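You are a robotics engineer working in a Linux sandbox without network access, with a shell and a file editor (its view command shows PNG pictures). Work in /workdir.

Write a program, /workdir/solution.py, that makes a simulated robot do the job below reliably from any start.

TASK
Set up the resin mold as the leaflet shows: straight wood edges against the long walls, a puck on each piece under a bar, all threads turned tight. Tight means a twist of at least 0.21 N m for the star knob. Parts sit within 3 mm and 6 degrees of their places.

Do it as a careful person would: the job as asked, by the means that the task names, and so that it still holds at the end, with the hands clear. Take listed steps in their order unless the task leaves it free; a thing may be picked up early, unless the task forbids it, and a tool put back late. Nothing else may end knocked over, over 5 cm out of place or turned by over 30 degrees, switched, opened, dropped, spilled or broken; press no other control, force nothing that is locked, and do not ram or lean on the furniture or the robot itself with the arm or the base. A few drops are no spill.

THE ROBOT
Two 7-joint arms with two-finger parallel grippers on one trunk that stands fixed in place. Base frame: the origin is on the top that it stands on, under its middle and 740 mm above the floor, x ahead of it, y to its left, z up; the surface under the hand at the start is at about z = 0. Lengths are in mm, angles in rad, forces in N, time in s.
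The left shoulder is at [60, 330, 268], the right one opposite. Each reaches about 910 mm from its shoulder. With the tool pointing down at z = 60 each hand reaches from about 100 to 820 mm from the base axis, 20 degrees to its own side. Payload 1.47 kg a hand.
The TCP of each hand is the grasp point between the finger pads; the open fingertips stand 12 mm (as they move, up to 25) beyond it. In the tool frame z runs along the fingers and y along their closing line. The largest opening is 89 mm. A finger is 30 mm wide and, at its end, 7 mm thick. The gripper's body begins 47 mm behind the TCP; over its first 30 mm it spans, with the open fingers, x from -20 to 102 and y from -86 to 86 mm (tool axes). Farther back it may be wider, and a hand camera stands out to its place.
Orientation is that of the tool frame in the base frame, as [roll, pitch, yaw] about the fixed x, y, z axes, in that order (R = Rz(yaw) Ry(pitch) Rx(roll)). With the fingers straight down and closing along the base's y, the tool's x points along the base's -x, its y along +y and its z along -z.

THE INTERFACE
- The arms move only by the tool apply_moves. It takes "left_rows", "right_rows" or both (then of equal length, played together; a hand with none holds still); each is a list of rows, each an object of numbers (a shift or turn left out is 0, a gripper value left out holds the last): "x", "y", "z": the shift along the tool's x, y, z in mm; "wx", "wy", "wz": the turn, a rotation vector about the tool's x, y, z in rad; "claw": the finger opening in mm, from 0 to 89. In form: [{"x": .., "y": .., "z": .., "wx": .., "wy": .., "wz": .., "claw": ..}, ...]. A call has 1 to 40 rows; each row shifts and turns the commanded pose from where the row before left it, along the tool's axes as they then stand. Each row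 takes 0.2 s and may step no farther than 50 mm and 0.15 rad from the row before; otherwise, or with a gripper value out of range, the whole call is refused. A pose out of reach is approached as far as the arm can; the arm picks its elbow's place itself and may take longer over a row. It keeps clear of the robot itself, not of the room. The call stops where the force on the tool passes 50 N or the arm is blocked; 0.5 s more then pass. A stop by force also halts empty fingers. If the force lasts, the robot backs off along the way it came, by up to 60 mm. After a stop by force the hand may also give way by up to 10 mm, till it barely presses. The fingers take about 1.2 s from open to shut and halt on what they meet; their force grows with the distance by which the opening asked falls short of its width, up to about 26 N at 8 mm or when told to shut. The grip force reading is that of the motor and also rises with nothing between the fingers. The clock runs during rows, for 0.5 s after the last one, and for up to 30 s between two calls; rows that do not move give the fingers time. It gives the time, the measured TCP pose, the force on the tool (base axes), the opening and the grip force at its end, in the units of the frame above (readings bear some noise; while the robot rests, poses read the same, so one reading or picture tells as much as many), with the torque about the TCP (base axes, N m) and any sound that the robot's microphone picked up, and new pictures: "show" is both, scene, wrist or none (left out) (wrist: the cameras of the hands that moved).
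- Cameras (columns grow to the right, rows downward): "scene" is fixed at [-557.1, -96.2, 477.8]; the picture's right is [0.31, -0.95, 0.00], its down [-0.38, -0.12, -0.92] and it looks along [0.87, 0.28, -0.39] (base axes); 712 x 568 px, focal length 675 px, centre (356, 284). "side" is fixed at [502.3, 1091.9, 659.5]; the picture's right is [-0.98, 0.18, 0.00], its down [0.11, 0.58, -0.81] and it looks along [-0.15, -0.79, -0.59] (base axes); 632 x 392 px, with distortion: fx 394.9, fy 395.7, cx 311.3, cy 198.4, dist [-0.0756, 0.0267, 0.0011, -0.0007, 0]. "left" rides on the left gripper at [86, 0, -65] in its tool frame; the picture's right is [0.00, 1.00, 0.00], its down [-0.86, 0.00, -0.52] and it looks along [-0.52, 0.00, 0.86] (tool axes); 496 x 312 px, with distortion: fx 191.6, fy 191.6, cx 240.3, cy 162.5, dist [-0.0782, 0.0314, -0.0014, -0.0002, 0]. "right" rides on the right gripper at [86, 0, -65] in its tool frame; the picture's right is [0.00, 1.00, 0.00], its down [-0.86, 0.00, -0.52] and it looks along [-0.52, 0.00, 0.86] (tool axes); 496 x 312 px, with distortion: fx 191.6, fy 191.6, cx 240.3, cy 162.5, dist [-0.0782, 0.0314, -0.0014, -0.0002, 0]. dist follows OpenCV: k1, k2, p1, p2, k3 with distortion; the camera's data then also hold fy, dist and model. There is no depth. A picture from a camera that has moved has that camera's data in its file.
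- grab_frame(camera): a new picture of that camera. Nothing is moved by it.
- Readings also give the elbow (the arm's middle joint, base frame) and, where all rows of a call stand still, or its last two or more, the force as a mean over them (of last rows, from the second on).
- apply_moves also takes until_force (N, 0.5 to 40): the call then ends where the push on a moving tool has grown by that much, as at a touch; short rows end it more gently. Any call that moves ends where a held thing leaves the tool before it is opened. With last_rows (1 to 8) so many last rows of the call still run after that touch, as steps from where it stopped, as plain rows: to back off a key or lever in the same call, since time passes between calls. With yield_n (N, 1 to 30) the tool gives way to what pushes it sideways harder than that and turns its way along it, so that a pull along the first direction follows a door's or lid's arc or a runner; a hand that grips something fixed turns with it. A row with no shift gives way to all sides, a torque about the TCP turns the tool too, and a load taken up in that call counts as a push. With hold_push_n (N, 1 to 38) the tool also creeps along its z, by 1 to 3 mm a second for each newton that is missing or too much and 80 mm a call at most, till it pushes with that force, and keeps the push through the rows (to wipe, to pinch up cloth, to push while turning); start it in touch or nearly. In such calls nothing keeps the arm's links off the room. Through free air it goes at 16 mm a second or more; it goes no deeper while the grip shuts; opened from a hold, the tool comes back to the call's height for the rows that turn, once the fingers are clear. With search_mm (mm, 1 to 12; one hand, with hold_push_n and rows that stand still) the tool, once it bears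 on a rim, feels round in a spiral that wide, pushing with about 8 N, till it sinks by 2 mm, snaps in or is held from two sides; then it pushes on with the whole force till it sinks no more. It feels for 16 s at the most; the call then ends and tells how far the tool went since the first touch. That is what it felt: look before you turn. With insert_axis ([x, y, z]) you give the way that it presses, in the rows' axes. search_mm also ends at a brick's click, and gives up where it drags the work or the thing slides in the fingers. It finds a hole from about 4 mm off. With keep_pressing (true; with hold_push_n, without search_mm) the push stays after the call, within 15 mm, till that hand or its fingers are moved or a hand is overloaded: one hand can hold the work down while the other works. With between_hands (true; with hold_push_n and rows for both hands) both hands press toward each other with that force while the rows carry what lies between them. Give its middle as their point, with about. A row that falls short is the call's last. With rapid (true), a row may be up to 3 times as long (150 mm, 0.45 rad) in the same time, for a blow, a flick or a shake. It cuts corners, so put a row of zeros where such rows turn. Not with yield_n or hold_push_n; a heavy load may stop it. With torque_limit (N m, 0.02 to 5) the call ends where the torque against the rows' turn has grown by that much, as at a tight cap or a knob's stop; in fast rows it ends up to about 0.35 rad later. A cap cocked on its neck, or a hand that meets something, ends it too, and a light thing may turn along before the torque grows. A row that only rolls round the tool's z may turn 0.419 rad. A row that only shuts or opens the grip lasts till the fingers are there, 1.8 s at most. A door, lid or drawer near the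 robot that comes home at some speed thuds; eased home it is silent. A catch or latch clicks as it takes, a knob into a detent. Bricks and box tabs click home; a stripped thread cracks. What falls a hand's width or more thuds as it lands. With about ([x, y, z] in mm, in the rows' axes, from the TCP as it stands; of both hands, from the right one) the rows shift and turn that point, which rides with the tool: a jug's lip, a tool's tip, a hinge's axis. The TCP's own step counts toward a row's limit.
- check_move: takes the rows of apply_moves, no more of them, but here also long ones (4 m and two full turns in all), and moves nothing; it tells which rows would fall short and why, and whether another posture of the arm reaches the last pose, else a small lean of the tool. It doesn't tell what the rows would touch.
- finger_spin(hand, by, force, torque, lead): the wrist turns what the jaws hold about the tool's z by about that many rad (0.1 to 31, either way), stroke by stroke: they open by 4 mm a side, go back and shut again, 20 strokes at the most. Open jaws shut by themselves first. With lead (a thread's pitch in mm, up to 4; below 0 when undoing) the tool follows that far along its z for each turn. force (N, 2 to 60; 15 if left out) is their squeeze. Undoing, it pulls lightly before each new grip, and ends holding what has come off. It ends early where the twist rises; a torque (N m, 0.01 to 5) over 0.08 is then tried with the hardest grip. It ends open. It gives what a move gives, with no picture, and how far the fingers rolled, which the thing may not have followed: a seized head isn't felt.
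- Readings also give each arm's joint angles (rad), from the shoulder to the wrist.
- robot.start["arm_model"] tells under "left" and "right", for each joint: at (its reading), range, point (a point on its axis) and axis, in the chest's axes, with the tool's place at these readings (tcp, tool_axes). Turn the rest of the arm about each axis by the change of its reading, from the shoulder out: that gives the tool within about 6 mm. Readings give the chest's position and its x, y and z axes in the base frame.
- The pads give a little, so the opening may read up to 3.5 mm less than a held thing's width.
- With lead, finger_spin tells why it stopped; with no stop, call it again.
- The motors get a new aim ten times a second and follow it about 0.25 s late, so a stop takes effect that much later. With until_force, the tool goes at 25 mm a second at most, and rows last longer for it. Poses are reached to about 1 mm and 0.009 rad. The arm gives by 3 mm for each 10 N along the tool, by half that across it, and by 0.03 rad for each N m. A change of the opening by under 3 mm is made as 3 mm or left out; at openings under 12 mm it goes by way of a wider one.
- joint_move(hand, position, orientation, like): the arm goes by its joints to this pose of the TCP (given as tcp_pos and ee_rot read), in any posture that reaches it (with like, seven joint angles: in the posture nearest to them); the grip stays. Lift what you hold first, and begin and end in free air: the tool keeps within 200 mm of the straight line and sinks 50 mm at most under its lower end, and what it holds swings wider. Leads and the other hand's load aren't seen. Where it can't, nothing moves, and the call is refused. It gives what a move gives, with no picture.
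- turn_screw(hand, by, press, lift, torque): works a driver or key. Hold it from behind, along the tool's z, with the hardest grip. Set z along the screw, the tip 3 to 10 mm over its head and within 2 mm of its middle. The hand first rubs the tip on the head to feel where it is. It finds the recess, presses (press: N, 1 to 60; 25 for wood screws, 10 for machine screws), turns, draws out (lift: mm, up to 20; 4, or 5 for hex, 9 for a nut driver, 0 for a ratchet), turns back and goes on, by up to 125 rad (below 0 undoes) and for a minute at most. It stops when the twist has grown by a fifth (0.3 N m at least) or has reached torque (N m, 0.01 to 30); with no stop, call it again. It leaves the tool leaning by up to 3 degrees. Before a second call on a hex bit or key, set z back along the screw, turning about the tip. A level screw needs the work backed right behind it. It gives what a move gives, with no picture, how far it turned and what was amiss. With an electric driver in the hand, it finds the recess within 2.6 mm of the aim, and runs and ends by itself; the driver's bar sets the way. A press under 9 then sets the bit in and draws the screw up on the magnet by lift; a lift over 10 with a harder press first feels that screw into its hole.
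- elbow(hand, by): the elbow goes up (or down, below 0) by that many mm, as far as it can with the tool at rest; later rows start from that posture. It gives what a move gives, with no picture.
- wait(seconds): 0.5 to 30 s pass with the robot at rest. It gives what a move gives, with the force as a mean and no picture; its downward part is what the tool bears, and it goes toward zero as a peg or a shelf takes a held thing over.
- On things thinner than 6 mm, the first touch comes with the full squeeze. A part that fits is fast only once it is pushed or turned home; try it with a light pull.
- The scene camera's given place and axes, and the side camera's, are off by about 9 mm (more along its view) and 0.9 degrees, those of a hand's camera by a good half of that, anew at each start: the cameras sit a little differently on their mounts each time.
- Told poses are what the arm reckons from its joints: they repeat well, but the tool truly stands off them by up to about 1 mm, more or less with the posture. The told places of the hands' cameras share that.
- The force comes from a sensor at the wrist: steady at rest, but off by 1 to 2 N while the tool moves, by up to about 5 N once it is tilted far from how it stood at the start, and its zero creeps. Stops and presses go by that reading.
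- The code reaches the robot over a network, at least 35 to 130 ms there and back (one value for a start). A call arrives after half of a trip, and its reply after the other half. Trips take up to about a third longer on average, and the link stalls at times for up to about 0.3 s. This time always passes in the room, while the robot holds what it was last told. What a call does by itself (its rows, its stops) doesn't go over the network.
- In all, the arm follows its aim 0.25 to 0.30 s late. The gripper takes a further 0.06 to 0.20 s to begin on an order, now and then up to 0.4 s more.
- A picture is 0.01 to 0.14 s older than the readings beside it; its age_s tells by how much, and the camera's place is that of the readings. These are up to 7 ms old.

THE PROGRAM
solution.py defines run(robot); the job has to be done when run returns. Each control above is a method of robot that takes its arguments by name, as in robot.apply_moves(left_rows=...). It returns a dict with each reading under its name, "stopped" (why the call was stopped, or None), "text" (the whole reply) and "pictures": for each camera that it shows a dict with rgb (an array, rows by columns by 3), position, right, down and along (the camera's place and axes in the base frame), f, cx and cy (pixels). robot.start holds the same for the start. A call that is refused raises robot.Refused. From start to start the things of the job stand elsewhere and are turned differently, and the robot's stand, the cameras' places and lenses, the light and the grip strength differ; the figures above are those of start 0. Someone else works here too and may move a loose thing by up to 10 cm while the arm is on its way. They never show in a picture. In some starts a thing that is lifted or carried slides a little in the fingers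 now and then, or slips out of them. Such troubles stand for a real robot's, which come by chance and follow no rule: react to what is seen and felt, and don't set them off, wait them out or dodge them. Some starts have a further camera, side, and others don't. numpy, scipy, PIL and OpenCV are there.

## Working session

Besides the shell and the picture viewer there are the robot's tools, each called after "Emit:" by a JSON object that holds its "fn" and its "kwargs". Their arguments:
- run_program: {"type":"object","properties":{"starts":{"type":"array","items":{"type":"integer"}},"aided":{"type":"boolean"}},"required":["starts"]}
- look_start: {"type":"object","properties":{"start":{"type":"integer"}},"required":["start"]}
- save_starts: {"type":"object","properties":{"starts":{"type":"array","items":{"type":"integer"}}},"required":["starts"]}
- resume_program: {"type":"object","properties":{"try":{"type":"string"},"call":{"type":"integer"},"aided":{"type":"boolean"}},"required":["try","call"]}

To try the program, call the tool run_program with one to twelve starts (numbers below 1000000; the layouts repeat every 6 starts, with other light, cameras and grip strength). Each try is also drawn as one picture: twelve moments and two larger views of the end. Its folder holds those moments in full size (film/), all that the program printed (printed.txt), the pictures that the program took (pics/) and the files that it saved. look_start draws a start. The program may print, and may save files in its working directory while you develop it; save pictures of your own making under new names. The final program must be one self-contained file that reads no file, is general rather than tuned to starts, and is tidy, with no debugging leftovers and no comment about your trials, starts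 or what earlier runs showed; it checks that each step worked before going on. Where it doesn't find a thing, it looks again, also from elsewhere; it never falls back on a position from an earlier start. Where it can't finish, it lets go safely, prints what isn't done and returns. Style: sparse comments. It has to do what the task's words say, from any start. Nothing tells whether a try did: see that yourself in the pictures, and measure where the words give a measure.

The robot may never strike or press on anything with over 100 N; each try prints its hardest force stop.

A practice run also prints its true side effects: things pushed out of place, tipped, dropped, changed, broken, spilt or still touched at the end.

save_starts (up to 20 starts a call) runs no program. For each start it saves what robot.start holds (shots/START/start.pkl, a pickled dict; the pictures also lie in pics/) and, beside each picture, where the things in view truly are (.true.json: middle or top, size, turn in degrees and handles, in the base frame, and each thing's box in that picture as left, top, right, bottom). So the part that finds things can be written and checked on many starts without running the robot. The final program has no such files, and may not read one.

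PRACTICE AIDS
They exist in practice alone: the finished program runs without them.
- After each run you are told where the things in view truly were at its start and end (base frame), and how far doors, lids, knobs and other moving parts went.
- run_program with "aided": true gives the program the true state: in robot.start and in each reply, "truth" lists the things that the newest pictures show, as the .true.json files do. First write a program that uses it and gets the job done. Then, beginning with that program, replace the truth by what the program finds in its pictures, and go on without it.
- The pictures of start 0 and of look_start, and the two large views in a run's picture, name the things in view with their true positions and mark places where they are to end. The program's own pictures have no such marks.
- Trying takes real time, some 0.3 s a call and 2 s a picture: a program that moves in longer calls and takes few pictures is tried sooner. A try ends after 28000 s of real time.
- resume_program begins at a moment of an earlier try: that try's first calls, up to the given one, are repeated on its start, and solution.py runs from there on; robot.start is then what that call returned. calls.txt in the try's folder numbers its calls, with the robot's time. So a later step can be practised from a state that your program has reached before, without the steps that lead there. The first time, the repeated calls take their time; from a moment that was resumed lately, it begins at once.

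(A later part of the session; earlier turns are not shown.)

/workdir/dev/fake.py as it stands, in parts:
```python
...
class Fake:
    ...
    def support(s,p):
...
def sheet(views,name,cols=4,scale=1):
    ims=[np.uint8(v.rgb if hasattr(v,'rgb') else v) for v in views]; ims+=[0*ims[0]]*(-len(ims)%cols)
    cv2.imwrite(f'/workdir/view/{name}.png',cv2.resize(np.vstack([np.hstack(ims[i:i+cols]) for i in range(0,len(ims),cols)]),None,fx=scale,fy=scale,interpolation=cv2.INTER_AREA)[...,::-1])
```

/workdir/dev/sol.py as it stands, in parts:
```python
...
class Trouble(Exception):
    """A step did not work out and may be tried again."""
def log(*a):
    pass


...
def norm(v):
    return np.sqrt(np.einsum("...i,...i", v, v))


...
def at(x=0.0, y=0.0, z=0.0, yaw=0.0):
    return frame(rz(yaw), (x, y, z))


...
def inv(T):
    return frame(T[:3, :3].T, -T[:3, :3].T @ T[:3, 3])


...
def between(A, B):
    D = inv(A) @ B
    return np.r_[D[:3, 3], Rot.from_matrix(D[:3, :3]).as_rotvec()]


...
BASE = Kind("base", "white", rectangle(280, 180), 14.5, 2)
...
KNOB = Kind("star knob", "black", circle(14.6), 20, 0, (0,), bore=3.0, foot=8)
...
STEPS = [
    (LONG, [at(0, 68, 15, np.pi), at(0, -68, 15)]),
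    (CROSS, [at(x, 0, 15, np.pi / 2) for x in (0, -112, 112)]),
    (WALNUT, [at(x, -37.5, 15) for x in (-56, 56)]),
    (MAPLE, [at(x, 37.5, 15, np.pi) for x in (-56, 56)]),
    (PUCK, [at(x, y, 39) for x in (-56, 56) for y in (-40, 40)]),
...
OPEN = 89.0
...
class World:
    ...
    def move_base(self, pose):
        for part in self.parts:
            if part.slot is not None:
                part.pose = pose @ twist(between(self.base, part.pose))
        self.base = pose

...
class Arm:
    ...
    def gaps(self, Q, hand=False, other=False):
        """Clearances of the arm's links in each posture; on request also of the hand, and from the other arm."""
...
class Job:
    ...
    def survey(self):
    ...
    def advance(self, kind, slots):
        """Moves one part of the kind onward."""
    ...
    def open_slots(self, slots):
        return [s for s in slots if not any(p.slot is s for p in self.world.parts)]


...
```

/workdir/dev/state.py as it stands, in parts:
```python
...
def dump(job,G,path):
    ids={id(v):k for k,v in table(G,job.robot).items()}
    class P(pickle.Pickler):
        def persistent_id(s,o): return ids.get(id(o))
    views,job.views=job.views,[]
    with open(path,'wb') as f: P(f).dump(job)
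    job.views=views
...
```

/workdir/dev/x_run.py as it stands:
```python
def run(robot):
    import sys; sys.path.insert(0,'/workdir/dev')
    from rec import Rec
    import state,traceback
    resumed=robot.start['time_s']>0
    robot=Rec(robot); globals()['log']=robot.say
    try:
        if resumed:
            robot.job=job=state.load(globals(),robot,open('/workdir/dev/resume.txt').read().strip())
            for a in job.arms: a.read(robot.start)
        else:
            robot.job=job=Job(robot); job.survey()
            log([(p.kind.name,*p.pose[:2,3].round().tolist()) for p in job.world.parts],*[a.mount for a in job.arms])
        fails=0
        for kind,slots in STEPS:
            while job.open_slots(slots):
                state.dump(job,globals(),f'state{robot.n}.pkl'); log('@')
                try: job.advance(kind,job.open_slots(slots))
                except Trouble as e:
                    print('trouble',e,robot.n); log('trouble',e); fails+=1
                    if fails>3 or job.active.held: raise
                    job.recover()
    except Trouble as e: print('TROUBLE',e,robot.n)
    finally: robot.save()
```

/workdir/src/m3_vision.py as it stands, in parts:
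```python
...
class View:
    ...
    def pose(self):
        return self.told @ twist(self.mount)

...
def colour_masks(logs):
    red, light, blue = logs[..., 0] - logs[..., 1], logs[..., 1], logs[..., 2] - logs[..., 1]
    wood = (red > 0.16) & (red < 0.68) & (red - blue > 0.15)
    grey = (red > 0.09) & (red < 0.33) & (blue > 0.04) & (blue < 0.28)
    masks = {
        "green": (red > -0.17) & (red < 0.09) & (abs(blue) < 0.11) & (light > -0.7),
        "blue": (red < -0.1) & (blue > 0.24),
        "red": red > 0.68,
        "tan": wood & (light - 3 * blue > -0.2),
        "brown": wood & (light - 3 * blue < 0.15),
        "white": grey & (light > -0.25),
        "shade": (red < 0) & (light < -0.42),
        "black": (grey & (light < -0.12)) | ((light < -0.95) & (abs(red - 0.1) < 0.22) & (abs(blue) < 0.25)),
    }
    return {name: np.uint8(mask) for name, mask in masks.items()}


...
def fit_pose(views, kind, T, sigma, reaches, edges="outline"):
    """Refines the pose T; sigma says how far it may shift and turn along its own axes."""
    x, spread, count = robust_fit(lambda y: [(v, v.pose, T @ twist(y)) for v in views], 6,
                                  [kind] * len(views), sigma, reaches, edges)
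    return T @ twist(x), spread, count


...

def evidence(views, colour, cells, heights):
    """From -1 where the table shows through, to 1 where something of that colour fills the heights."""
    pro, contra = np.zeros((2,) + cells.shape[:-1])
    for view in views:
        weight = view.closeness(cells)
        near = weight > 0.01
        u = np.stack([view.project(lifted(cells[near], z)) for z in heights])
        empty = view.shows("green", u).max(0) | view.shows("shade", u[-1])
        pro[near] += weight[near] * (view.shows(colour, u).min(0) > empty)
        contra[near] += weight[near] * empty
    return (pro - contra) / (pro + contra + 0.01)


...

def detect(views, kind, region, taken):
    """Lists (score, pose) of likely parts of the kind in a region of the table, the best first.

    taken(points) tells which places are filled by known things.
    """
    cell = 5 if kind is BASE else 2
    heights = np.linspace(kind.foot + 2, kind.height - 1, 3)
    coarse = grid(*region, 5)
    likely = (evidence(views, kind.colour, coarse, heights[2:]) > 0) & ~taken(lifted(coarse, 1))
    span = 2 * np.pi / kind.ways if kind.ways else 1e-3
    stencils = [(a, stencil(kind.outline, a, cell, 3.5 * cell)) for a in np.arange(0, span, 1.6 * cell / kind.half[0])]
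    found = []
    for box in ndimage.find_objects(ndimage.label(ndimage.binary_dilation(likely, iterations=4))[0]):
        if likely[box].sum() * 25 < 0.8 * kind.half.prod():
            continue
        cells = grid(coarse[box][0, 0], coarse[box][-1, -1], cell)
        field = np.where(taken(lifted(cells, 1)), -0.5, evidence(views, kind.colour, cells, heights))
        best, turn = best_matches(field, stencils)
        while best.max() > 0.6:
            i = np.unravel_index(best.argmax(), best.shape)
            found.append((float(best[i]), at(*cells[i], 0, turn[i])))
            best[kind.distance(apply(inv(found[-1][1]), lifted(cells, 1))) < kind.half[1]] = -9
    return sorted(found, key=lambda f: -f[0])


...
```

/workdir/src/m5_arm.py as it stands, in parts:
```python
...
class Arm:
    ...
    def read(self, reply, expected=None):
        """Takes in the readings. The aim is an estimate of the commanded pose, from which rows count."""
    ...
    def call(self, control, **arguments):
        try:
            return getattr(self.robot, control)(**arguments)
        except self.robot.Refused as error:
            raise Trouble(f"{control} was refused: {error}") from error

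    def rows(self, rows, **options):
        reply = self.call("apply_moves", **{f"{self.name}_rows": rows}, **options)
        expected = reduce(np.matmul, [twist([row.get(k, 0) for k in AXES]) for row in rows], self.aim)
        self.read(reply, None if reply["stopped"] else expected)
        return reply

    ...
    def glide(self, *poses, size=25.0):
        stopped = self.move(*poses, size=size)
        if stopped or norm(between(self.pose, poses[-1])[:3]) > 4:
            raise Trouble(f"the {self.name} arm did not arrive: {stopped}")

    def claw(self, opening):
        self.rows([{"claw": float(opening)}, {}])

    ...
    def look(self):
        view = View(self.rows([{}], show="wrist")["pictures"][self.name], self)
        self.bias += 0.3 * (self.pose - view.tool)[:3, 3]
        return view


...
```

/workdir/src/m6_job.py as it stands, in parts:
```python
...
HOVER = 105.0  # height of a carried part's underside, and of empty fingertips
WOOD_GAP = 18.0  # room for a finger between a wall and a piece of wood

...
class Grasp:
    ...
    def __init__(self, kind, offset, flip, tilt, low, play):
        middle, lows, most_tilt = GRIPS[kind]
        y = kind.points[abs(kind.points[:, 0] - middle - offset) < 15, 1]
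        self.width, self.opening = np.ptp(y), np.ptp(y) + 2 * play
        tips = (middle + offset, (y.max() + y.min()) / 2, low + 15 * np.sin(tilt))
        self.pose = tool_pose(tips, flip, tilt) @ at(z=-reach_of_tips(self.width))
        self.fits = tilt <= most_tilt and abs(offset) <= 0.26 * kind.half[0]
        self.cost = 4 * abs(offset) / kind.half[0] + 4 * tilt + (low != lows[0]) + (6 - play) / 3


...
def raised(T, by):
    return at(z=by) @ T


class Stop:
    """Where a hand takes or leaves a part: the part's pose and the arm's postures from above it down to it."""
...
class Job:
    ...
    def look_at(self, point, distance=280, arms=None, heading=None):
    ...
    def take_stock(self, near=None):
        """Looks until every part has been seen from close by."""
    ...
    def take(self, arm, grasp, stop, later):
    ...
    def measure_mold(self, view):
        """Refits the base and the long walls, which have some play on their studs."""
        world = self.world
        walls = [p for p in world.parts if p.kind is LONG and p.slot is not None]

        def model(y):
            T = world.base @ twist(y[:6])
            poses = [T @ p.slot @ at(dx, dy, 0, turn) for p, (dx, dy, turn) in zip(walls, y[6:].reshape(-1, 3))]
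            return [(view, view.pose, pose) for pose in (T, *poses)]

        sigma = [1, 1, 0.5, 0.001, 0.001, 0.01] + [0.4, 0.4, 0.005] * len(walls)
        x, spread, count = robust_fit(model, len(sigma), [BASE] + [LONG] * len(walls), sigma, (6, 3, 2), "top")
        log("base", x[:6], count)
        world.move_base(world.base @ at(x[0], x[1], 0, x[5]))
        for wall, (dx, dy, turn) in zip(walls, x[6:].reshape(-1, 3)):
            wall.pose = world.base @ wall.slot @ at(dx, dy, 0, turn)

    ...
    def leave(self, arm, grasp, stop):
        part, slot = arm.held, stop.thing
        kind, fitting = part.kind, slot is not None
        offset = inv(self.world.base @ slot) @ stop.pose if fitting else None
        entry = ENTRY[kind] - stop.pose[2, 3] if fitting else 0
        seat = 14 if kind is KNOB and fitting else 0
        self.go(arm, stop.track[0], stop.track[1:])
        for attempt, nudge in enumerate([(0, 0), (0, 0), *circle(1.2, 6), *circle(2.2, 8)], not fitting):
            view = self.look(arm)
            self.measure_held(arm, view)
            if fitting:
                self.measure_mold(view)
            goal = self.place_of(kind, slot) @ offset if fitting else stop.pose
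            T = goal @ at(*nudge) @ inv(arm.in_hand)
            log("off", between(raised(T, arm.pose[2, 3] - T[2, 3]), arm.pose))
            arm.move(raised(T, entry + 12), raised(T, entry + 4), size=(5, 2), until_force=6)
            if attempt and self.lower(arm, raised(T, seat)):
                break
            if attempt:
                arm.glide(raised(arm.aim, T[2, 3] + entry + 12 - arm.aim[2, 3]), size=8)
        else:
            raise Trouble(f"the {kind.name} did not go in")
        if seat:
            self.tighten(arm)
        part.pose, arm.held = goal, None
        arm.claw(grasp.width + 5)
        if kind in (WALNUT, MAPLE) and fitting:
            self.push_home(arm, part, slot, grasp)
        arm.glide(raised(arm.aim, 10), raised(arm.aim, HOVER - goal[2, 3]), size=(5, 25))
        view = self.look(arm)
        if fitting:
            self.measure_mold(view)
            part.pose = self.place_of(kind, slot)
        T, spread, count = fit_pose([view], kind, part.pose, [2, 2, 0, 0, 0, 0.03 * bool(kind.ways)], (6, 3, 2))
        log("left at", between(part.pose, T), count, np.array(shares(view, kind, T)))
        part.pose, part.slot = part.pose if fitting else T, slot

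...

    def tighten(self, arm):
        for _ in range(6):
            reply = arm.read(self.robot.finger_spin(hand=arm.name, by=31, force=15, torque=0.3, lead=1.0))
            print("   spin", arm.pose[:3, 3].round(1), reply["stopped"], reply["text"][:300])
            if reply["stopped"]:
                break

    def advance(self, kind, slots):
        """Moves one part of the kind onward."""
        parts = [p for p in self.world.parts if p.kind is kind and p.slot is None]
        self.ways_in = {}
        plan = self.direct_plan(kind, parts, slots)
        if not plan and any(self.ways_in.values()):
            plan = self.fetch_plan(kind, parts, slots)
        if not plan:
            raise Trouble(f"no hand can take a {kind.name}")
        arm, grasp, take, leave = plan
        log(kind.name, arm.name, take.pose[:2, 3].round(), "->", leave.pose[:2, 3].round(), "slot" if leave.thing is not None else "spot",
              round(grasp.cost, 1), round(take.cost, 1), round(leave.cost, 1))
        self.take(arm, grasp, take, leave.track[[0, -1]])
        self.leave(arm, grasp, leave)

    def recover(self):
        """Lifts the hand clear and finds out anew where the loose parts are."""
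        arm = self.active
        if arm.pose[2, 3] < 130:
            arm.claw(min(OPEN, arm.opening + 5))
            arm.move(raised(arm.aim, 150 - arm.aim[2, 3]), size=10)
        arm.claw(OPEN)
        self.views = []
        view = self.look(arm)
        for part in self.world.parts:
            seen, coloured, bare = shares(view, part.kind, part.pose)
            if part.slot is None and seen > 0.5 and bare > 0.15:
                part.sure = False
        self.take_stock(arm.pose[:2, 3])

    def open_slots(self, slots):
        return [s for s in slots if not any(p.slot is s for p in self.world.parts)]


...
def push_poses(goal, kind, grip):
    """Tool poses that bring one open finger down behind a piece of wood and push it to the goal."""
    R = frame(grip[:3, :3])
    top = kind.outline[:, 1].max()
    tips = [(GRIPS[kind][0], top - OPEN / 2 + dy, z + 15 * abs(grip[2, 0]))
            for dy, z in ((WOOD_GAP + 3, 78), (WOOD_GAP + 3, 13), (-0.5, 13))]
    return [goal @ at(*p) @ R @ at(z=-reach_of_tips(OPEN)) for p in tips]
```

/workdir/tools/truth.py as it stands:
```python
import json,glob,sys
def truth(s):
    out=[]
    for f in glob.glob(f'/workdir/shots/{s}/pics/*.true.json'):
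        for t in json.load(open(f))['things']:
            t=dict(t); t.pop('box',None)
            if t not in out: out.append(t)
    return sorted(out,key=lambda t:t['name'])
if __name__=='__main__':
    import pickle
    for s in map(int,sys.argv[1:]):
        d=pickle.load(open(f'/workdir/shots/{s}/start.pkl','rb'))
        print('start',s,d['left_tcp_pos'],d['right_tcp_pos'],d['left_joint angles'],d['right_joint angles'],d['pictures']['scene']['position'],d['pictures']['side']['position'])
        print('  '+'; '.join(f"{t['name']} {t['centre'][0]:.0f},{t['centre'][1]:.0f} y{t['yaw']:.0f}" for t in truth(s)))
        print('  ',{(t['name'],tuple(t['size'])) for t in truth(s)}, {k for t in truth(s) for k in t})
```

Emit:
{"fn": "resume_program", "kwargs": {"try": "019_start3", "call": 390}}

```text
start 3: the program ran to its end; ended at 924 s after 45 calls; force stops 0; side effects: none; picture: runs/020_start3/film.png
truly, at the start (base frame, mm): mold base middle [440.0, -156.0, 40.0], turned -40.0 degrees; long wall middle [119.0, -5.0, 20.0], turned -50.0 degrees; long wall middle [159.0, 48.0, 20.0], turned -49.0 degrees; cross wall middle [271.0, 5.0, 20.0], turned 45.0 degrees; cross wall middle [267.0, 59.0, 20.0], turned 42.0 degrees; cross wall middle [159.0, 116.0, 20.0], turned 50.0 degrees; walnut piece middle [432.0, -466.0, 12.0], turned -46.0 degrees; red puck middle [804.0, -346.0, 8.0], turned -61.0 degrees; walnut piece middle [616.0, -542.0, 12.0], turned -7.0 degrees; red puck middle [785.0, -500.0, 8.0], turned -17.0 degrees; maple piece middle [563.0, -375.0, 12.0], turned -45.0 degrees; red puck middle [730.0, -431.0, 8.0], turned -10.0 degrees; maple piece middle [664.0, -462.0, 12.0], turned -49.0 degrees; red puck middle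 [868.0, -420.0, 8.0], turned -33.0 degrees; clamp bar middle [647.0, -344.0, 5.0], turned 35.0 degrees; clamp bar middle [691.0, -285.0, 5.0], turned 48.0 degrees
truly, at the end (base frame, mm): mold base middle [439.0, -155.0, 40.0], turned -41.0 degrees; long wall middle [394.0, -207.0, 35.0], turned -41.0 degrees; long wall middle [483.0, -104.0, 35.0], turned 140.0 degrees; cross wall middle [525.0, -227.0, 35.0], turned -41.0 degrees; cross wall middle [439.0, -154.0, 35.0], turned -41.0 degrees; cross wall middle [354.0, -83.0, 35.0], turned 139.0 degrees; walnut piece middle [382.0, -489.0, 12.0], turned -74.0 degrees; red puck middle [508.0, -162.0, 47.0], turned -11.0 degrees; walnut piece middle [457.0, -221.0, 27.0], turned -41.0 degrees; red puck middle [456.0, -222.0, 47.0], turned -148.0 degrees; maple piece middle [549.0, -367.0, 12.0], turned -46.0 degrees; red puck middle [422.0, -90.0, 23.0], turned 42.0 degrees; maple piece middle [506.0, -164.0, 27.0], turned 141.0 degrees; red puck middle [370.0, -149.0, 23.0], turned -159.0 degrees; clamp bar middle [397.0, -118.0, 60.0], turned 140.0 degrees; clamp bar middle [482.0, -191.0, 60.0], turned 140.0 degrees
down [ 436.8 -243.5  101.8] q7 -0.641 w 30.7 F [ 0.7 -0.6  1.1] Tz -0.01 t 798.9 stopped in row 4 (right hand): the force
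first [ 437.4 -242.5  101.4] q7 2.354 w 29.4 F [ 1.9 -1.5  0.4] Tz 0.0 t 802.0 
0 [ 437.  -243.2   99.9] q7 2.351 w 29.4 F [ 2.4  0.  -1.1] Tz -0.03 t 812.0 
1 [ 436.9 -243.3   99.7] q7 2.361 w 29.4 F [ 2.2 -3.9  0.7] Tz 0.03 t 821.5 
2 [ 436.7 -243.5   98.9] q7 2.358 w 29.4 F [ 2.3 -3.5  0.9] Tz 0.03 t 831.0 
3 [ 436.5 -243.8   98.3] q7 2.363 w 29.4 F [ 1.4 -3.5  1.1] Tz 0.02 t 840.5 
4 [ 436.8 -243.4   98.1] q7 2.36 w 29.4 F [ 1.6 -3.4  0.8] Tz 0.02 t 849.4 
5 [ 436.5 -243.7   96.8] q7 2.365 w 29.4 F [ 2.5 -2.8  0.8] Tz 0.03 t 859.4 
6 [ 436.6 -243.8   96. ] q7 2.358 w 29.4 F [ 1.4 -2.8  1. ] Tz 0.02 t 868.5 
7 [ 437.5 -242.8   96. ] q7 -0.578 w 29.4 F [-0.6 -0.7  3.1] Tz -0.16 t 875.6 stopped in row 7 (right hand): the torqu
base [ 437.52 -154.89] -40.52
grip [ 436.6 -243.2   94.9] q7 -1.497 w 30.7 F [-0.3 -0.4  1.1] Tz -0.07 t 881.8 
0.15 [ 436.6 -243.3   94.5] q7 -1.356 w 30.1 F [ 0.4 -0.2  0.6] Tz -0.09 t 884.5 stopped in row 9 (right hand): the torqu
base [ 437.23 -154.69] -40.71
grip [ 436.4 -243.2   94.4] q7 -1.363 w 30.1 F [ 1.3 -0.3  0.5] Tz -0.09 t 888.4 
0.22 [ 436.4 -243.2   94.4] q7 -1.222 w 29.4 F [-1.5  0.2  3.3] Tz -0.03 t 891.9 stopped in row 8 (right hand): the torqu
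base [ 437.21 -154.61] -40.75
grip [ 436.4 -243.2   94.5] q7 -1.222 w 29.4 F [ 1.4 -0.8  0.8] Tz -0.1 t 896.2 
0.3 [ 436.4 -243.1   94.4] q7 -1.143 w 29.4 F [ 0.4 -0.5  0.4] Tz -0.19 t 899.1 stopped in row 6 (right hand): the torqu
base [ 437.33 -154.57] -40.76
grip [ 436.5 -243.    93.8] q7 -1.147 w 29.4 F [-1.4 -0.6  3.8] Tz -0.02 t 903.0 
0.4 [ 436.4 -243.    93.7] q7 -0.997 w 29.4 F [-1.8  0.1  2. ] Tz -0.29 t 907.0 stopped in row 9 (right hand): the torqu
base [ 437.91 -154.86] -40.76
grip [ 436.4 -242.9   93.6] q7 -1.004 w 29.4 F [1.6 0.4 0.7] Tz -0.03 t 910.9 
0.5 [ 436.4 -242.9   93.5] q7 -0.899 w 29.4 F [0.4 0.2 0.6] Tz -0.19 t 913.7 stopped in row 7 (right hand): the torqu
base [ 438.01 -154.94] -40.78
grip [ 436.5 -242.9   93.5] q7 -0.901 w 29.4 F [-1.  -0.5  2.5] Tz 0.16 t 917.8 
0.7 [ 436.7 -242.8   93.4] q7 -0.661 w 29.4 F [ 0.5 -0.1  0.7] Tz -0.21 t 922.0 stopped in row 14 (right hand): the torq
base [ 437.82 -154.83] -40.86
```

```bash
cd /workdir; grep -c "sound\|heard" runs/020_start3/trace.txt
python - <<'E'
p='src/m6_job.py'; s=open(p).read()
s=s.replace("self.width, self.opening = np.ptp(y), np.ptp(y) + 2 * play","self.width = np.ptp(y) + 2 * (kind is KNOB)\n        self.opening = self.width + 2 * play")
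s=s.replace("seat = 14 if kind is KNOB and fitting else 0","seat = THREAD if kind is KNOB and fitting else 0")
s=s.replace("WOOD_GAP = 18.0","THREAD = 6.5  # way of a knob from where its thread takes to its seat, in as many turns\nTORQUE = 0.32  # N m\nWOOD_GAP = 18.0")
old=s[s.index("    def tighten"):s.index("    def advance")]
new='''    def tighten(self, arm):
        """Runs the knob down in long strokes of the wrist, then turns it tight."""
        step, way = np.pi / 8, arm.chain.sign[6]
        arm.held = None
        for _ in range(int(2.5 * THREAD)):
            count = int((2.5 - way * arm.q[6]) / step)
            if count > 0 and arm.rows([{"wz": step}] * count, torque_limit=0.1)["stopped"]:
                break
            count = int((2.5 + way * arm.q[6]) / step) // 2 * 2
            arm.rows([{"claw": 40.0}, {"z": count / 16}] + [{"wz": -step}] * count + [{"claw": 0.0}, {}])
            log("stroke", arm.pose[:3, 3], arm.q[6], arm.opening, arm.force)
        for _ in range(4):
            reply = arm.read(arm.call("finger_spin", hand=arm.name, by=12, torque=TORQUE, lead=1.0))
            log("spin", arm.pose[:3, 3], reply["stopped"], reply.get("fingers rolled"))
            if "torque asked" in str(reply["stopped"]):
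                return
        raise Trouble("the star knob did not get tight")

'''
s=s.replace(old,new)
s=s.replace('''        if seat:
            self.tighten(arm)
        part.pose, arm.held = goal, None
        arm.claw(grasp.width + 5)
''','''        part.pose, arm.held = goal, None
        if seat:
            self.tighten(arm)
        else:
            arm.claw(grasp.width + 5)
''').replace('''        arm.held = None
        for _ in range(int(2.5''','''        for _ in range(int(2.5''')
s=s.replace("(-0.5, 13))]","(-1.5, 13))]")
s=s.replace('''        log("base", x[:6], count)
''','''        log("base", x[:6], count, spread[:2])
        if count < 40 or spread[:2].max() > 0.93:
            raise Trouble("the base is not where it was")
''')
s=s.replace('''        self.leave(arm, grasp, leave)

''','''        try:
            self.leave(arm, grasp, leave)
        except Trouble:
            if arm.held:
                arm.rise()
                self.leave(arm, grasp, Stop(0, take.pose, take.track, None))
            raise

''')
old=s[s.index("    def recover"):s.index("    def open_slots")]
new='''    def find_mold(self):
        world = self.world
        view = self.look_at(world.base[:3, 3], 330)
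        found = detect([view], BASE, (world.base[:2, 3] - 290, world.base[:2, 3] + 290), lambda P: P[..., 2] < 0, "solid")
        for score, T in found[:1]:
            if T[:2, 0] @ world.base[:2, 0] < 0:
                T = T @ at(yaw=np.pi)
            fits = [fit_pose([view], BASE, guess, [8, 8, 0, 0, 0, 0.05], (8, 4, 2), "top") for guess in (world.base, T)]
            log("mold", score, [f[2] for f in fits], between(world.base, max(fits, key=lambda f: f[2])[0]))
            world.move_base(max(fits, key=lambda f: f[2])[0])

    def recover(self):
        """Lifts the hand clear and finds out anew where the mold and the parts near the hand are."""
        arm, near = self.active, self.active.pose[:2, 3]
        arm.claw(min(OPEN, arm.opening + 5))
        arm.rise()
        arm.claw(OPEN)
        self.views = []
        self.look(arm)
        self.find_mold()
        for part in self.world.parts:
            if part.slot is None and norm(part.pose[:2, 3] - near) < 220:
                part.sure = False
        self.take_stock(near)

'''
s=s.replace(old,new)
s=s.replace('''        T, spread, count = fit_pose([view], kind, part.pose, [2, 2, 0, 0, 0, 0.03 * bool(kind.ways)], (6, 3, 2))
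        log("left at"''','''        T, spread, count = fit_pose([view], kind, part.pose, [2, 2, 0, 0, 0, 0.03 * bool(kind.ways)], (6, 3, 2))
        log("free z", between(part.pose, fit_pose([view], kind, part.pose, [1, 1, 2, 0, 0.02, 0.03 * bool(kind.ways)], (6, 3, 2), "all")[0]))
        log("left at"''')
open(p,'w').write(s)
p='src/m5_arm.py'; s=open(p).read()
s=s.replace('''    def claw(self''','''    def rise(self):
        if self.pose[2, 3] < 140:
            self.glide(raised(self.aim, 10), raised(self.aim, 150 - self.aim[2, 3]), size=(5, 15))

    def claw(self''')
open(p,'w').write(s)
p='src/m3_vision.py'; s=open(p).read()
s=s.replace("def detect(views, kind, region, taken):","def detect(views, kind, region, taken, colour=None):").replace("    cell = 5 if kind is BASE else 2\n","    cell, colour = 5 if kind is BASE else 2, colour or kind.colour\n").replace("evidence(views, kind.colour,","evidence(views, colour,")
s=s.replace('''    return {name: np.uint8(mask)''','''    masks["solid"] = ~masks["green"]
    return {name: np.uint8(mask)''')
open(p,'w').write(s)
E
sed -i 's/if fails>3 or job.active.held: raise/if fails>4 or job.active.held: raise/' dev/x_run.py
python tools/build.py dev/x_run.py; sed -n 20,200p dev/fake.py; cat dev/p2.py
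```

```text
0
1461 lines
    th=np.radians(45 if src==3 else -45)   # direction of the room wall
    T0=at(*base.pose[:2,3],0,th-np.pi/2)
    if (base.pose[:2,1]@[np.cos(th),np.sin(th)])<0: base.pose=base.pose@at(yaw=np.pi)
    T=T0
    if n>=6:
        for _ in range(2000):
            th=np.radians(rng.choice([-45,45,-45,45,-30,30,0,-60,60])+rng.normal()*3); r=rng.uniform(380,520); a=rng.normal(-th*.5,.15)
            T=at(r*np.cos(a),r*np.sin(a),0,th-np.pi/2); S=apply(inv(T),np.array([[60,330,0],[60,-330,0],[0,0,0.]]))
            if S[:,1].max()<190 and S[:,1].min()>-470 and abs(S[:,0]).max()<720: break
        base.pose=T@at(yaw=rng.uniform(-.12,.12))
    L.table=T; L.base=base; S=apply(inv(T),np.array([[60,330,0],[60,-330,0],[0,0,0.]])); L.front=min(-380,S[:,1].min()-90); L.back=370
    L.leaflet=T@at(rng.uniform(-30,30),rng.uniform(160,185),0,rng.uniform(-.15,.15))
    L.junk=[(apply(T,np.array([x,y,0.])),r,h,c) for x,y,r,h,c in [(-690,300,42,225,(215,205,190)),(-590,305,42,215,(215,150,70)),(-420,320,24,45,(50,45,45)),(330,320,14,75,(190,175,60)),(390,320,20,70,(150,140,30)),(460,325,24,45,(45,40,55))]]
    if src==3 and n<6: L.junk=[(p+(T[:3,0]*230 if i<2 else 0),r,h,c) for i,(p,r,h,c) in enumerate(L.junk)]
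    L.junk=[j for j in L.junk if min(norm(j[0][:2]-s) for s in ([60,330],[60,-330]))>130]
    W=World([np.array([60,330,268.]),np.array([60,-330,268.])]); W.leaflet=L.leaflet
    def fits(p,others,gap=7):
        X=apply(p.pose,lifted(p.kind.points,5)); Y=apply(inv(T),X)
        return (W.stand_distance(X).min()>2 and W.leaflet_distance(X).min()>12 and not any(overlap(p,o,gap) for o in others+[base]) and min(norm(p.pose[:2,3]-s) for s in ([60,330],[60,-330]))<815
          and Y[:,1].min()>L.front+20 and all(norm(X[:,:2]-j[0][:2]).min()>j[1]+40 for j in L.junk) and BASE.distance(apply(inv(base.pose),X)).min()>15)
    L.fits=fits
    def scatter(p,M,spread,turn):
        for i in range(3000):
            p.pose=at(*(rng.normal(size=2)*spread*(1+i/100)))@M@at(yaw=rng.normal()*turn)
            if fits(p,done): break
        done.append(p)
    done=[]
    if n>=6:
        for p in P: scatter(p,T@inv(T0)@p.pose@at(yaw=np.pi*(rng.random()<.2)),22,.15)
    else: done=P
    for x in (-110,-40,30,100): scatter(Part(KNOB,None),T@at(x,-155),15,1)
    L.parts=done; return L
class Fake:
    class Refused(Exception): pass
    def __init__(s,n,trouble=0):
        s.rng=np.random.default_rng(n+999); s.L=layout(n); d=pickle.load(open(f'/workdir/shots/{n%52 if n<6 else 1+n%2}/start.pkl','rb')); s.t=0; s.n=0; s.hits={}; s.trouble=trouble
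        s.C={h:Chain(d,h) for h in ('left','right')}; s.q={h:np.array(d[h+'_joint angles']) for h in s.C}; s.w={h:89. for h in s.C}; s.held={h:None for h in s.C}
        s.mount={h:s.rng.normal(size=6)*[3,3,6,.006,.006,.006] for h in s.C}; s.proto=d['pictures']['left']; s.npic=0
        if n>=6:
            for h,sg in (('left',1),('right',-1)):
                for _ in range(200):
                    p=s.L.table[:3,3]+[s.rng.normal()*50,sg*210+s.rng.normal()*50,s.rng.uniform(290,360)]; Q=s.C[h].postures(tool_pose(p,np.pi))
                    if len(Q) and apply(inv(s.L.table),p)[1]<220 and norm(p[:2]-s.C[h].shoulder[:2])>300: s.q[h]=Q[(abs(Q[:,2])+abs(Q[:,4])).argmin()]; break
        s.W=World([c.shoulder for c in s.C.values()]); s.W.leaflet=s.L.leaflet; s.W.base=s.L.base.pose; s.W.parts=s.L.parts; pass
        nrm=s.L.table[:2,1]; s.W.wall=np.r_[nrm,nrm@s.L.table[:2,3]+s.L.back+15]; s.W.clutter=np.full((2,2,2),999.)
        s.start=s.reply(); s.start.update(arm_model=d['arm_model'],pictures={h:s.render(h) for h in s.C}); s.start['chest position']=d['chest position']
    def T(s,h): return s.C[h].pose(s.q[h])
    def reply(s,stopped=None,text=''):
        s.n+=1; r={'stopped':stopped,'text':text,'time_s':s.t,'pictures':{}}
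        for h in s.C:
            T=s.T(h); r.update({h+'_tcp_pos':list(T[:3,3]+s.rng.normal(size=3)*.2),h+'_ee_rot':list(Rot.from_matrix(T[:3,:3]).as_euler('xyz')),h+'_wrist_force':[0,0,0],h+'_torque':[0,0,0],h+'_gripper_width':s.w[h],h+'_finger_force':26 if s.held[h] else 0,h+'_joint angles':list(s.q[h])})
        return r
    def carry(s,h):
        if s.held[h]: s.held[h][0].pose=s.T(h)@s.held[h][1]
    def check(s,h,why):
        c=s.C[h]; B=hand_balls(s.w[h]); C,r=c.balls(s.q[h][None],B); k=np.r_[c.link,np.full(len(B),6)]>0; C,r=C[0,k],r[k]
        skip=[s.held[h][0]] if s.held[h] else []; skip+=[p for p in s.L.parts if getattr(p,"placed",False) and p.kind in(WALNUT,MAPLE,KNOB)]
        o='left' if h=='right' else 'right'; D,q=s.C[o].balls(s.q[o][None],hand_balls(s.w[o]))
        for name,g in (('world',s.W.distance(C,skip)-r),('table',C[:,2]-r),('arm',(norm(C[:,None]-D[0])-q).min(1)-r),('junk',np.min([post_distance(C,*j[0][:2],j[1],j[2]) for j in s.L.junk],0)-r)):
            if g.min()<-.7: s.hits.setdefault((name,why,h),(s.n,round(g.min(),1),C[g.argmin()].round().tolist(),r[g.argmin()]))
    def support(s,p):
        X=inv(s.L.base.pose)@p.pose
        if BASE.distance(X[:3,3]*[1,1,0])>0: return 0
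        for k,slots in STEPS:
            if k is p.kind:
                for S in slots:
                    d=inv(S)@X
                    if norm(d[:2,3])<(25 if k in(WALNUT,MAPLE) else 4 if k is PUCK else 1.2): return 78 if k is KNOB and not getattr(p,"placed",False) else S[2,3]
        return 55 if p.kind in(CROSS,WALNUT,MAPLE,PUCK) else 79
    def set_claw(s,h,w):
        T=s.T(h)
        if s.held[h] and w>s.w[h]+1:
            p=s.held[h][0]; s.held[h]=None; z=s.support(p)
            if p.pose[2,3]-z>3: s.hits[('drop',p.kind.name,h)]=(s.n,p.pose[2,3]-z)
            p.pose=at(*p.pose[:2,3],z,yaw_of(p.pose)); p.placed=z>0
        elif s.held[h]: return
        elif w<s.w[h]:
            for p in s.L.parts:
                X=np.concatenate([apply(inv(T)@p.pose,lifted(p.kind.points,z)) for z in (p.kind.height,p.kind.height-4)]); X=X[(abs(X[:,0])<15)&(abs(X[:,1])<s.w[h]/2+1)&(X[:,2]<reach_of_tips(s.w[h])+2)]
                if len(X)>2 and np.ptp(X[:,1])>w:
                    G=inv(T)@p.pose; a=(yaw_of(G)+np.pi/2)%np.pi-np.pi/2 if p.kind.ways else 0
                    s.held[h]=p,at(y=-(X[:,1].max()+X[:,1].min())/2)@at(yaw=-a)@G; s.w[h]=np.ptp(X[:,1])-1; s.carry(h); return
        s.w[h]=w
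    def shove(s,h):
        if s.held[h]: return
        B=hand_balls(s.w[h]); X=apply(s.T(h),B[:,:3])
        for p in s.L.parts:
            if getattr(p,"placed",False) and p.kind in(WALNUT,MAPLE):
                Y=apply(inv(p.pose),X); k=(abs(Y[:,0])<49)&(Y[:,2]<24)&(Y[:,1]>0)
                if k.any():
                    d=(Y[k,1]-B[k,3]-np.interp(Y[k,0],p.kind.outline[:1:-1,0],p.kind.outline[:1:-1,1])).min()
                    if d<0: p.pose=p.pose@at(y=d)
    def apply_moves(s,left_rows=None,right_rows=None,until_force=None,hold_push_n=None,show=None,**k):
        h='left' if left_rows else 'right'; rows=left_rows or right_rows; T=s.T(h); s.t+=.7
        if len(rows)>40: raise s.Refused('too many rows')
        if hold_push_n: rows=rows+[{'z':1}]*30
        for r in rows:
            v=np.array([r.get(a,0) for a in ('x','y','z','wx','wy','wz')],float); s.t+=.2
            if norm(v[:3])>50 or norm(v[3:])>.15: raise s.Refused('row too long')
            T=T@twist(v); q0=s.q[h]; s.q[h]=s.C[h].follow(s.q[h],T); s.carry(h)
            if 'claw' in r: s.set_claw(h,r['claw']); s.t+=.8
            s.shove(h); s.check(h,'rows')
            if s.C[h].slack(s.q[h])<0: s.hits[('limit',h)]=s.n
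            if s.held[h]:
                p=s.held[h][0]; d=s.support(p)-p.pose[2,3]
                if d>1.5 and (T[:3,:3]@v[:3])[2]<-.05:
                    s.q[h]=s.C[h].follow(s.q[h],at(z=d-.5)@T); s.carry(h)
                    if not(until_force or hold_push_n): s.hits[('ram',p.kind.name)]=s.n
                    return s.reply(None if hold_push_n else 'force')
        r=s.reply()
        if show: r['pictures']=s.grab_frame(h)['pictures']
        return r
    def joint_move(s,hand,position,orientation,like):
        q0=s.q[hand]; s.t+=1+abs(np.subtract(like,q0)).max()*1.3
        for q in np.linspace(q0,like,20): s.q[hand]=q; s.check(hand,'joint')
        s.carry(hand); return s.reply()
    def wait(s,seconds): s.t+=seconds; return s.reply()
    def finger_spin(s,hand,by,force=15,torque=None,lead=0):
        s.t+=abs(by); T=s.T(hand); K=[p for p in s.L.parts if p.kind is KNOB and norm(p.pose[:2,3]-T[:2,3])<4]; s.held[hand]=None; s.w[hand]=38.
        if not K: return s.reply(None,'no stop')
        d=min(by/6.283*lead,K[0].pose[2,3]-65); K[0].placed=True; K[0].pose=at(z=-d)@K[0].pose; s.q[hand]=s.C[hand].follow(s.q[hand],at(z=-d)@T)
        return s.reply('tight' if K[0].pose[2,3]<65.01 else None,'')
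    def grab_frame(s,camera): s.npic+=1; return {'pictures':{camera:s.render(camera)},'stopped':None}
    def render(s,h):
        told=s.T(h)@CAMERA; cam=told@twist(s.mount[h]); eye=cam[:3,3]; p=s.proto; v=View.__new__(View); v.lens=[p['f'],p['cx'],p['cy']]+list(p['dist'][:4]); im=np.zeros((624,992,3),np.uint8); im[:]=(105,62,40); Ci=inv(cam)
        def poly(P,col):
            if not (apply(Ci,P)[:,2]>5).any(): return
            X=apply(Ci,P)
            for n in ((1,0,1.7),(-1,0,1.7),(0,1,1.1),(0,-1,1.1)):
                d=X@n
                if (d>=0).all(): continue
                if (d<=0).all(): return
                Y=[]
                for i in range(len(X)):
                    j=(i+1)%len(X)
                    if d[i]>=0: Y.append(X[i])
                    if (d[i]>=0)!=(d[j]>=0): Y.append(X[i]+(X[j]-X[i])*d[i]/(d[i]-d[j]))
                X=np.array(Y)
            x=X/np.maximum(X[:,2:],1e-6); y=np.roll(x,-1,0); m=1+int(norm(x-y).max()*12); x=(x[:,None]+(y-x)[:,None]*(np.arange(m)/m)[:,None]).reshape(-1,3)
            cv2.fillPoly(im,[np.int32((v.project(x,np.eye(4))*2+.5)*16)],[float(c) for c in col],cv2.LINE_8,4)
        def prism(T,O,z0,z1,col,bores=None):
            e=apply(inv(T),eye); A,B=O,np.roll(O,-1,0); N=unit(B-A)[:,::-1]*[1,-1]
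            for i in sorted(np.nonzero(((e[:2]-A)*N).sum(1)>0)[0],key=lambda i:-norm(e[:2]-(A[i]+B[i])/2)):
                poly(apply(T,np.array([[*A[i],z0],[*B[i],z0],[*B[i],z1],[*A[i],z1]])),np.array(col)*(.7+.1*N[i,0]))
            poly(apply(T,lifted(O,z1 if e[2]>z1 else z0)),col)
            if bores is not None:
                for b in bores.reshape(-1,16,2): poly(apply(T,lifted(b,z1)),np.array(col)*.35)
        L=s.L; poly(apply(L.table,np.array([[-2000,L.back+15,-740],[2000,L.back+15,-740],[2000,L.back+15,1500],[-2000,L.back+15,1500.]])),(190,185,170))
        poly(apply(L.table,np.array([[-820,L.front,0],[820,L.front,0],[820,L.back,0],[-820,L.back,0.]])),(112,140,108))
        poly(apply(L.leaflet,np.array([[-180,0,1],[180,0,1],[180,210,1],[-180,210,1.]])),(170,165,150)); prism(L.base.pose,BASE.outline,0,15,COL[BASE])
        jobs=[]
        def add(c,f,*a,layer=0): jobs.append((-layer,norm(c[:2]-eye[:2]),len(jobs),f,a))
        held=[x[0] for x in s.held.values() if x]
        for q in L.parts:
            c=apply(q.pose,np.clip(apply(inv(q.pose),eye)*[1,1,0],[*-q.kind.half,0],[*q.kind.half,0]))
            add(c,prism,q.pose,q.kind.outline,q.kind.foot,q.kind.height,COL[q.kind],q.kind.bores,layer=6 if q in held else {BAR:2,KNOB:4}.get(q.kind,0)*getattr(q,"placed",False))
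        walls=[q for q in L.parts if getattr(q,"placed",False) and q.kind is LONG]
        for x,y in STUDS: add(apply(L.base.pose,np.array([x,y,0.])),prism,L.base.pose@at(x,y),circle(3,10),65 if any(getattr(q,"placed",False) and q.kind is BAR and (inv(L.base.pose)@q.pose)[0,3]*x>0 for q in L.parts) else 55 if any((inv(L.base.pose)@q.pose)[1,3]*y>0 for q in walls) else 15,79,(150,148,142),layer=3)
        for c,r,hh,col in L.junk+[(np.array([60,330,0.]),63,10,(220,218,210)),(np.array([60,-330,0.]),63,10,(220,218,210)),(np.zeros(3),45,85,(110,108,104))]: add(c,prism,at(*c),circle(r,14),0,hh,col,layer=hh>100)
        for c,r,z0,z1,col in [((60,330),46,10,330,(220,218,210)),((60,-330),46,10,330,(220,218,210)),((-5,0),15,105,900,(50,52,62))]: add(np.array(c),prism,at(*c),circle(r,14),z0,z1,col,layer=5)
        add(np.zeros(2),prism,at(-20),rectangle(180,54),85,105,(35,35,42),layer=4.5)
        add(L.leaflet[:3,3],poly,apply(L.leaflet,np.array([[-212,0,0],[212,0,0],[212,140,262],[-212,140,262.]])),(200,192,175),layer=.5)
        for j in sorted(jobs,key=lambda j:j[:3],reverse=True): j[3](*j[4])
        for sg in (1,-1): prism(s.T(h)@frame(DOWN,(0,sg*(s.w[h]/2+4),reach_of_tips(s.w[h]))),rectangle(30,7),0,60,(22,22,20))
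        im=cv2.GaussianBlur(cv2.resize(im,(496,312),interpolation=cv2.INTER_AREA),(0,0),.6)+s.rng.normal(size=(312,496,3))*1.5
        return dict(p,rgb=np.uint8(im.clip(0,255)),position=told[:3,3],right=told[:3,0],down=told[:3,1],along=told[:3,2])
    def score(s):
        bad=[]
        for k,slots in STEPS:
            for S in slots:
                e=min(norm((inv(s.L.base.pose@S)@p.pose)[:3,3]) for p in s.L.parts if p.kind is k)
                if e>2: bad.append((k.name,round(e,1)))
        return bad
def sheet(views,name,cols=4,scale=1):
    ims=[np.uint8(v.rgb if hasattr(v,'rgb') else v) for v in views]; ims+=[0*ims[0]]*(-len(ims)%cols)
    cv2.imwrite(f'/workdir/view/{name}.png',cv2.resize(np.vstack([np.hstack(ims[i:i+cols]) for i in range(0,len(ims),cols)]),None,fx=scale,fy=scale,interpolation=cv2.INTER_AREA)[...,::-1])
from data import *
import time,traceback
orig=Arm.route
def route(self,goal):
    t=time.time()
    try:
        out=orig(self,goal)
        if not out: raise Trouble()
        if time.time()-t>.5: print('route',self.name,len(out),round(time.time()-t,2))
        return out
    except Trouble:
        ends=np.array([self.q,goal])
        print('FAIL',self.name,self.q,goal,self.pose[:3,3],self.chain.pose(goal)[:3,3],'other',self.other.pose[:3,3],self.other.q,self.gap(ends,True,True),self.gap(ends,True),self.gap(ends),round(time.time()-t,1)); 
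        return None
Arm.route=route
exec(open('t1.py').read())
```

```bash
cd /workdir/dev; python - <<'E'
p='fake.py'; s=open(p).read()
s=s.replace('''return 78 if k is KNOB and not getattr(p,"placed",False) else S[2,3]''','''return getattr(p,"thread",71.5) if k is KNOB else S[2,3]''')
s=s.replace("or norm(v[3:])>.15:","or norm(v[3:])>(.15 if norm(v[:5]) else .419):")
s=s.replace('''            if 'claw' in r: s.set_claw''','''            if s.held[h] and s.held[h][0].kind is KNOB and v[5]>.2 and s.support(s.held[h][0])>60:
                p=s.held[h][0]; p.thread=s.support(p)-v[5]/6.283; p.pose[2,3]=p.thread; s.held[h]=p,inv(s.T(h))@p.pose
                if p.thread<65: return s.reply('torque')
            if 'claw' in r: s.set_claw''')
s=s.replace("return s.reply('tight' if K[0].pose[2,3]<65.01 else None,'')","return s.reply('the twist at the wrist rose to the torque asked for' if K[0].pose[2,3]<65.01 else None,'')")
s=s.replace("s.w[h]=np.ptp(X[:,1])-1;","s.w[h]=np.ptp(X[:,1])+(1.5 if p.kind is KNOB else -.5);")
open(p,'w').write(s)
E
cat > p3.py <<'E'
from data import *
import time,traceback,sol
def say(*a):
    if a[0] in ('trouble',) or (VERB and a[0] not in('held','base','off','left','stroke','free z')): print(' ',*a)
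VERB='-v' in sys.argv; sol.log=say
for n in [int(a) for a in sys.argv[1:] if a!='-v']:
    t=time.time(); R=Fake(n); job=Job(R); fails=0
    try:
        job.survey()
        for kind,slots in STEPS:
            while job.open_slots(slots):
                try: job.advance(kind,job.open_slots(slots))
                except Trouble as e:
                    say('trouble',e); fails+=1
                    if fails>3 or job.active.held: raise
                    job.recover()
    except Trouble as e: print('TROUBLE',e)
    except Exception: traceback.print_exc()
    print(n,'t',round(R.t),'calls',R.n,'pics',R.npic,'cpu',round(time.time()-t),'bad',R.score(),'hits',R.hits)
E
export OMP_NUM_THREADS=1; (timeout 550 python -u p3.py 0 2 4 > a.log 2>&1 &) ; timeout 550 python -u p3.py 1 3 5 > b.log 2>&1; sleep 20; cut -c1-400 a.log b.log
```

```text
  trouble the left arm finds no free way
  trouble the left arm finds no free way
  trouble the left arm finds no free way
  trouble the left arm finds no free way
TROUBLE the left arm finds no free way
0 t 446 calls 232 pics 65 cpu 70 bad [('walnut piece', np.float64(112.0)), ('walnut piece', np.float64(2.1)), ('maple piece', np.float64(311.6)), ('maple piece', np.float64(209.9)), ('puck', np.float64(411.8)), ('puck', np.float64(385.8)), ('puck', np.float64(313.9)), ('puck', np.float64(278.9)), ('clamp bar', np.float64(318.6)), ('clamp bar', np.float64(209.4)), ('star knob', np.float64(102.8)), 
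2 t 1452 calls 582 pics 122 cpu 84 bad [('walnut piece', np.float64(2.1)), ('maple piece', np.float64(2.1)), ('maple piece', np.float64(2.0))] hits {('arm', 'joint', 'left'): (374, np.float64(-5.0), [386.0, 286.0, 416.0], np.float64(17.0)), ('arm', 'joint', 'right'): (375, np.float64(-40.3), [412.0, 256.0, 378.0], np.float64(43.0))}
  trouble the right arm finds no free way
  trouble the left arm finds no free way
  trouble the right arm cannot make room
  trouble the right arm cannot make room
TROUBLE the right arm cannot make room
4 t 616 calls 306 pics 82 cpu 77 bad [('puck', np.float64(137.2)), ('puck', np.float64(111.8)), ('puck', np.float64(79.5)), ('clamp bar', np.float64(314.7)), ('clamp bar', np.float64(206.9)), ('star knob', np.float64(100.5)), ('star knob', np.float64(212.5)), ('star knob', np.float64(114.3)), ('star knob', np.float64(235.2))] hits {}
  trouble the left arm finds no free way
  trouble the star knob did not get tight
  trouble no hand can take a star knob
  trouble no hand can take a star knob
TROUBLE no hand can take a star knob
1 t 1497 calls 610 pics 138 cpu 99 bad [('maple piece', np.float64(2.3)), ('star knob', np.float64(111.6))] hits {}
  trouble the star knob was not gripped
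  trouble the star knob is not where it was
  trouble the star knob is not where it was
  trouble the star knob is not where it was
TROUBLE the star knob is not where it was
3 t 926 calls 425 pics 110 cpu 57 bad [('maple piece', np.float64(2.1)), ('clamp bar', np.float64(112.4)), ('star knob', np.float64(112.5)), ('star knob', np.float64(177.3)), ('star knob', np.float64(137.0))] hits {('drop', 'clamp bar', 'right'): (382, np.float64(54.99999995610095)), ('world', 'rows', 'right'): (393, np.float64(-3.6), [370.0, -348.0, 10.0], np.float64(3.5))}
  trouble the base is not where it was
  trouble the base is not where it was
  trouble no hand can take a star knob
  trouble no hand can take a star knob
TROUBLE no hand can take a star knob
5 t 1514 calls 667 pics 175 cpu 121 bad [('walnut piece', np.float64(2.1)), ('walnut piece', np.float64(2.0)), ('star knob', np.float64(111.6))] hits {('arm', 'joint', 'left'): (608, np.float64(-4.6), [328.0, 274.0, 316.0], np.float64(3.5)), ('arm', 'joint', 'right'): (609, np.float64(-4.6), [303.0, 252.0, 306.0], np.float64(35.0))}
```

```bash
cd /workdir/dev; cat > p3.py <<'E'
from data import *
import time,traceback,sol,state
def say(*a):
    if a[0] in ('trouble',) or (VERB and a[0] not in('held','base','off','left','stroke','free z','left at','push')): print(' ',*a)
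VERB='-v' in sys.argv; sol.log=say
orig=Arm.route
def route(self,goal):
    t=time.time(); out=orig(self,goal)
    if not out and not job.world.surveying:
        ends=np.array([self.q,goal])
        print('FAIL',self.name,self.q.round(2),goal.round(2),self.pose[:3,3].round(),self.chain.pose(goal)[:3,3].round(),'other',self.other.pose[:3,3].round(),self.gaps(ends,True,True).round().tolist(),self.held and self.held.kind.name,round(time.time()-t,1))
        job.goal=self.name,goal; state.dump(job,vars(sol),f'fail{n}.pkl')
    return out
Arm.route=route
for n in [int(a) for a in sys.argv[1:] if a[0]!='-']:
    t=time.time(); R=Fake(n); job=Job(R); fails=0
    try:
        job.survey()
        for kind,slots in STEPS:
            while job.open_slots(slots):
                try: job.advance(kind,job.open_slots(slots))
                except Trouble as e:
                    say('trouble',e,R.n); fails+=1
                    if '-1' in sys.argv: sheet(job.views[-6:],f'f{n}',3,.9)
                    if fails>3 or job.active.held or '-1' in sys.argv: raise
                    job.recover()
    except Trouble as e: print('TROUBLE',e)
    except Exception: traceback.print_exc()
    print(n,'t',round(R.t),'calls',R.n,'pics',R.npic,'cpu',round(time.time()-t),'bad',len(R.score()),'hits',R.hits)
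E
sed -i 's/if e>2: bad/if e>2.8: bad/' fake.py
export OMP_NUM_THREADS=1; (timeout 550 python -u p3.py -1 0 4 5 > a.log 2>&1 &) ; timeout 550 python -u p3.py -1 1 3 > b.log 2>&1; sleep 45; cut -c1-400 a.log b.log
```

```text
FAIL left [-1.6  -0.3  -1.37  2.82  1.91 -1.14 -0.36] [ 1.04 -0.91  1.13  2.62  0.87  1.19 -0.02] [-145.  151.  143.] [-140.   80.  140.] other [ 203. -150.  325.] [[27.0, 97.0, 103.0, 128.0, 304.0], [22.0, 41.0, 150.0, 218.0, 242.0]] None 3.4
  trouble the left arm finds no free way 210
TROUBLE the left arm finds no free way
0 t 413 calls 210 pics 57 cpu 52 bad 13 hits {('world', 'rows', 'left'): (196, np.float64(-2.9), [186.0, 300.0, 24.0], np.float64(3.5))}
FAIL right [ 1.11  0.43  0.06  1.77 -0.03  0.95  0.38] [ 0.33  1.39  1.82  2.18 -1.28  1.67  1.8 ] [284. 192. 130.] [ 12. 105. 140.] other [-28. 637. 325.] [[26.0, 42.0, 324.0, 227.0, 93.0], [17.0, 29.0, 210.0, 179.0, 64.0]] None 1.5
  trouble the right arm finds no free way 166
TROUBLE the right arm finds no free way
4 t 343 calls 166 pics 48 cpu 47 bad 13 hits {}
FAIL left [-2.6  -0.54  0.    2.26  0.    1.42  1.07] [-0.01  0.55  1.62  2.28 -0.66  1.   -0.26] [-215.  495.  325.] [  80. -100.  140.] other [ 315. -136.  325.] [[26.0, 189.0, 219.0, 199.0, 282.0], [26.0, 27.0, 193.0, 226.0, 43.0]] None 5.2
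  trouble the left arm finds no free way 207
TROUBLE the left arm finds no free way
1 t 434 calls 207 pics 58 cpu 51 bad 11 hits {}
  trouble the star knob was not gripped 395
TROUBLE the star knob was not gripped
3 t 882 calls 395 pics 98 cpu 53 bad 4 hits {('drop', 'clamp bar', 'right'): (382, np.float64(54.99999995610095)), ('world', 'rows', 'right'): (393, np.float64(-3.6), [370.0, -348.0, 10.0], np.float64(3.5))}
```

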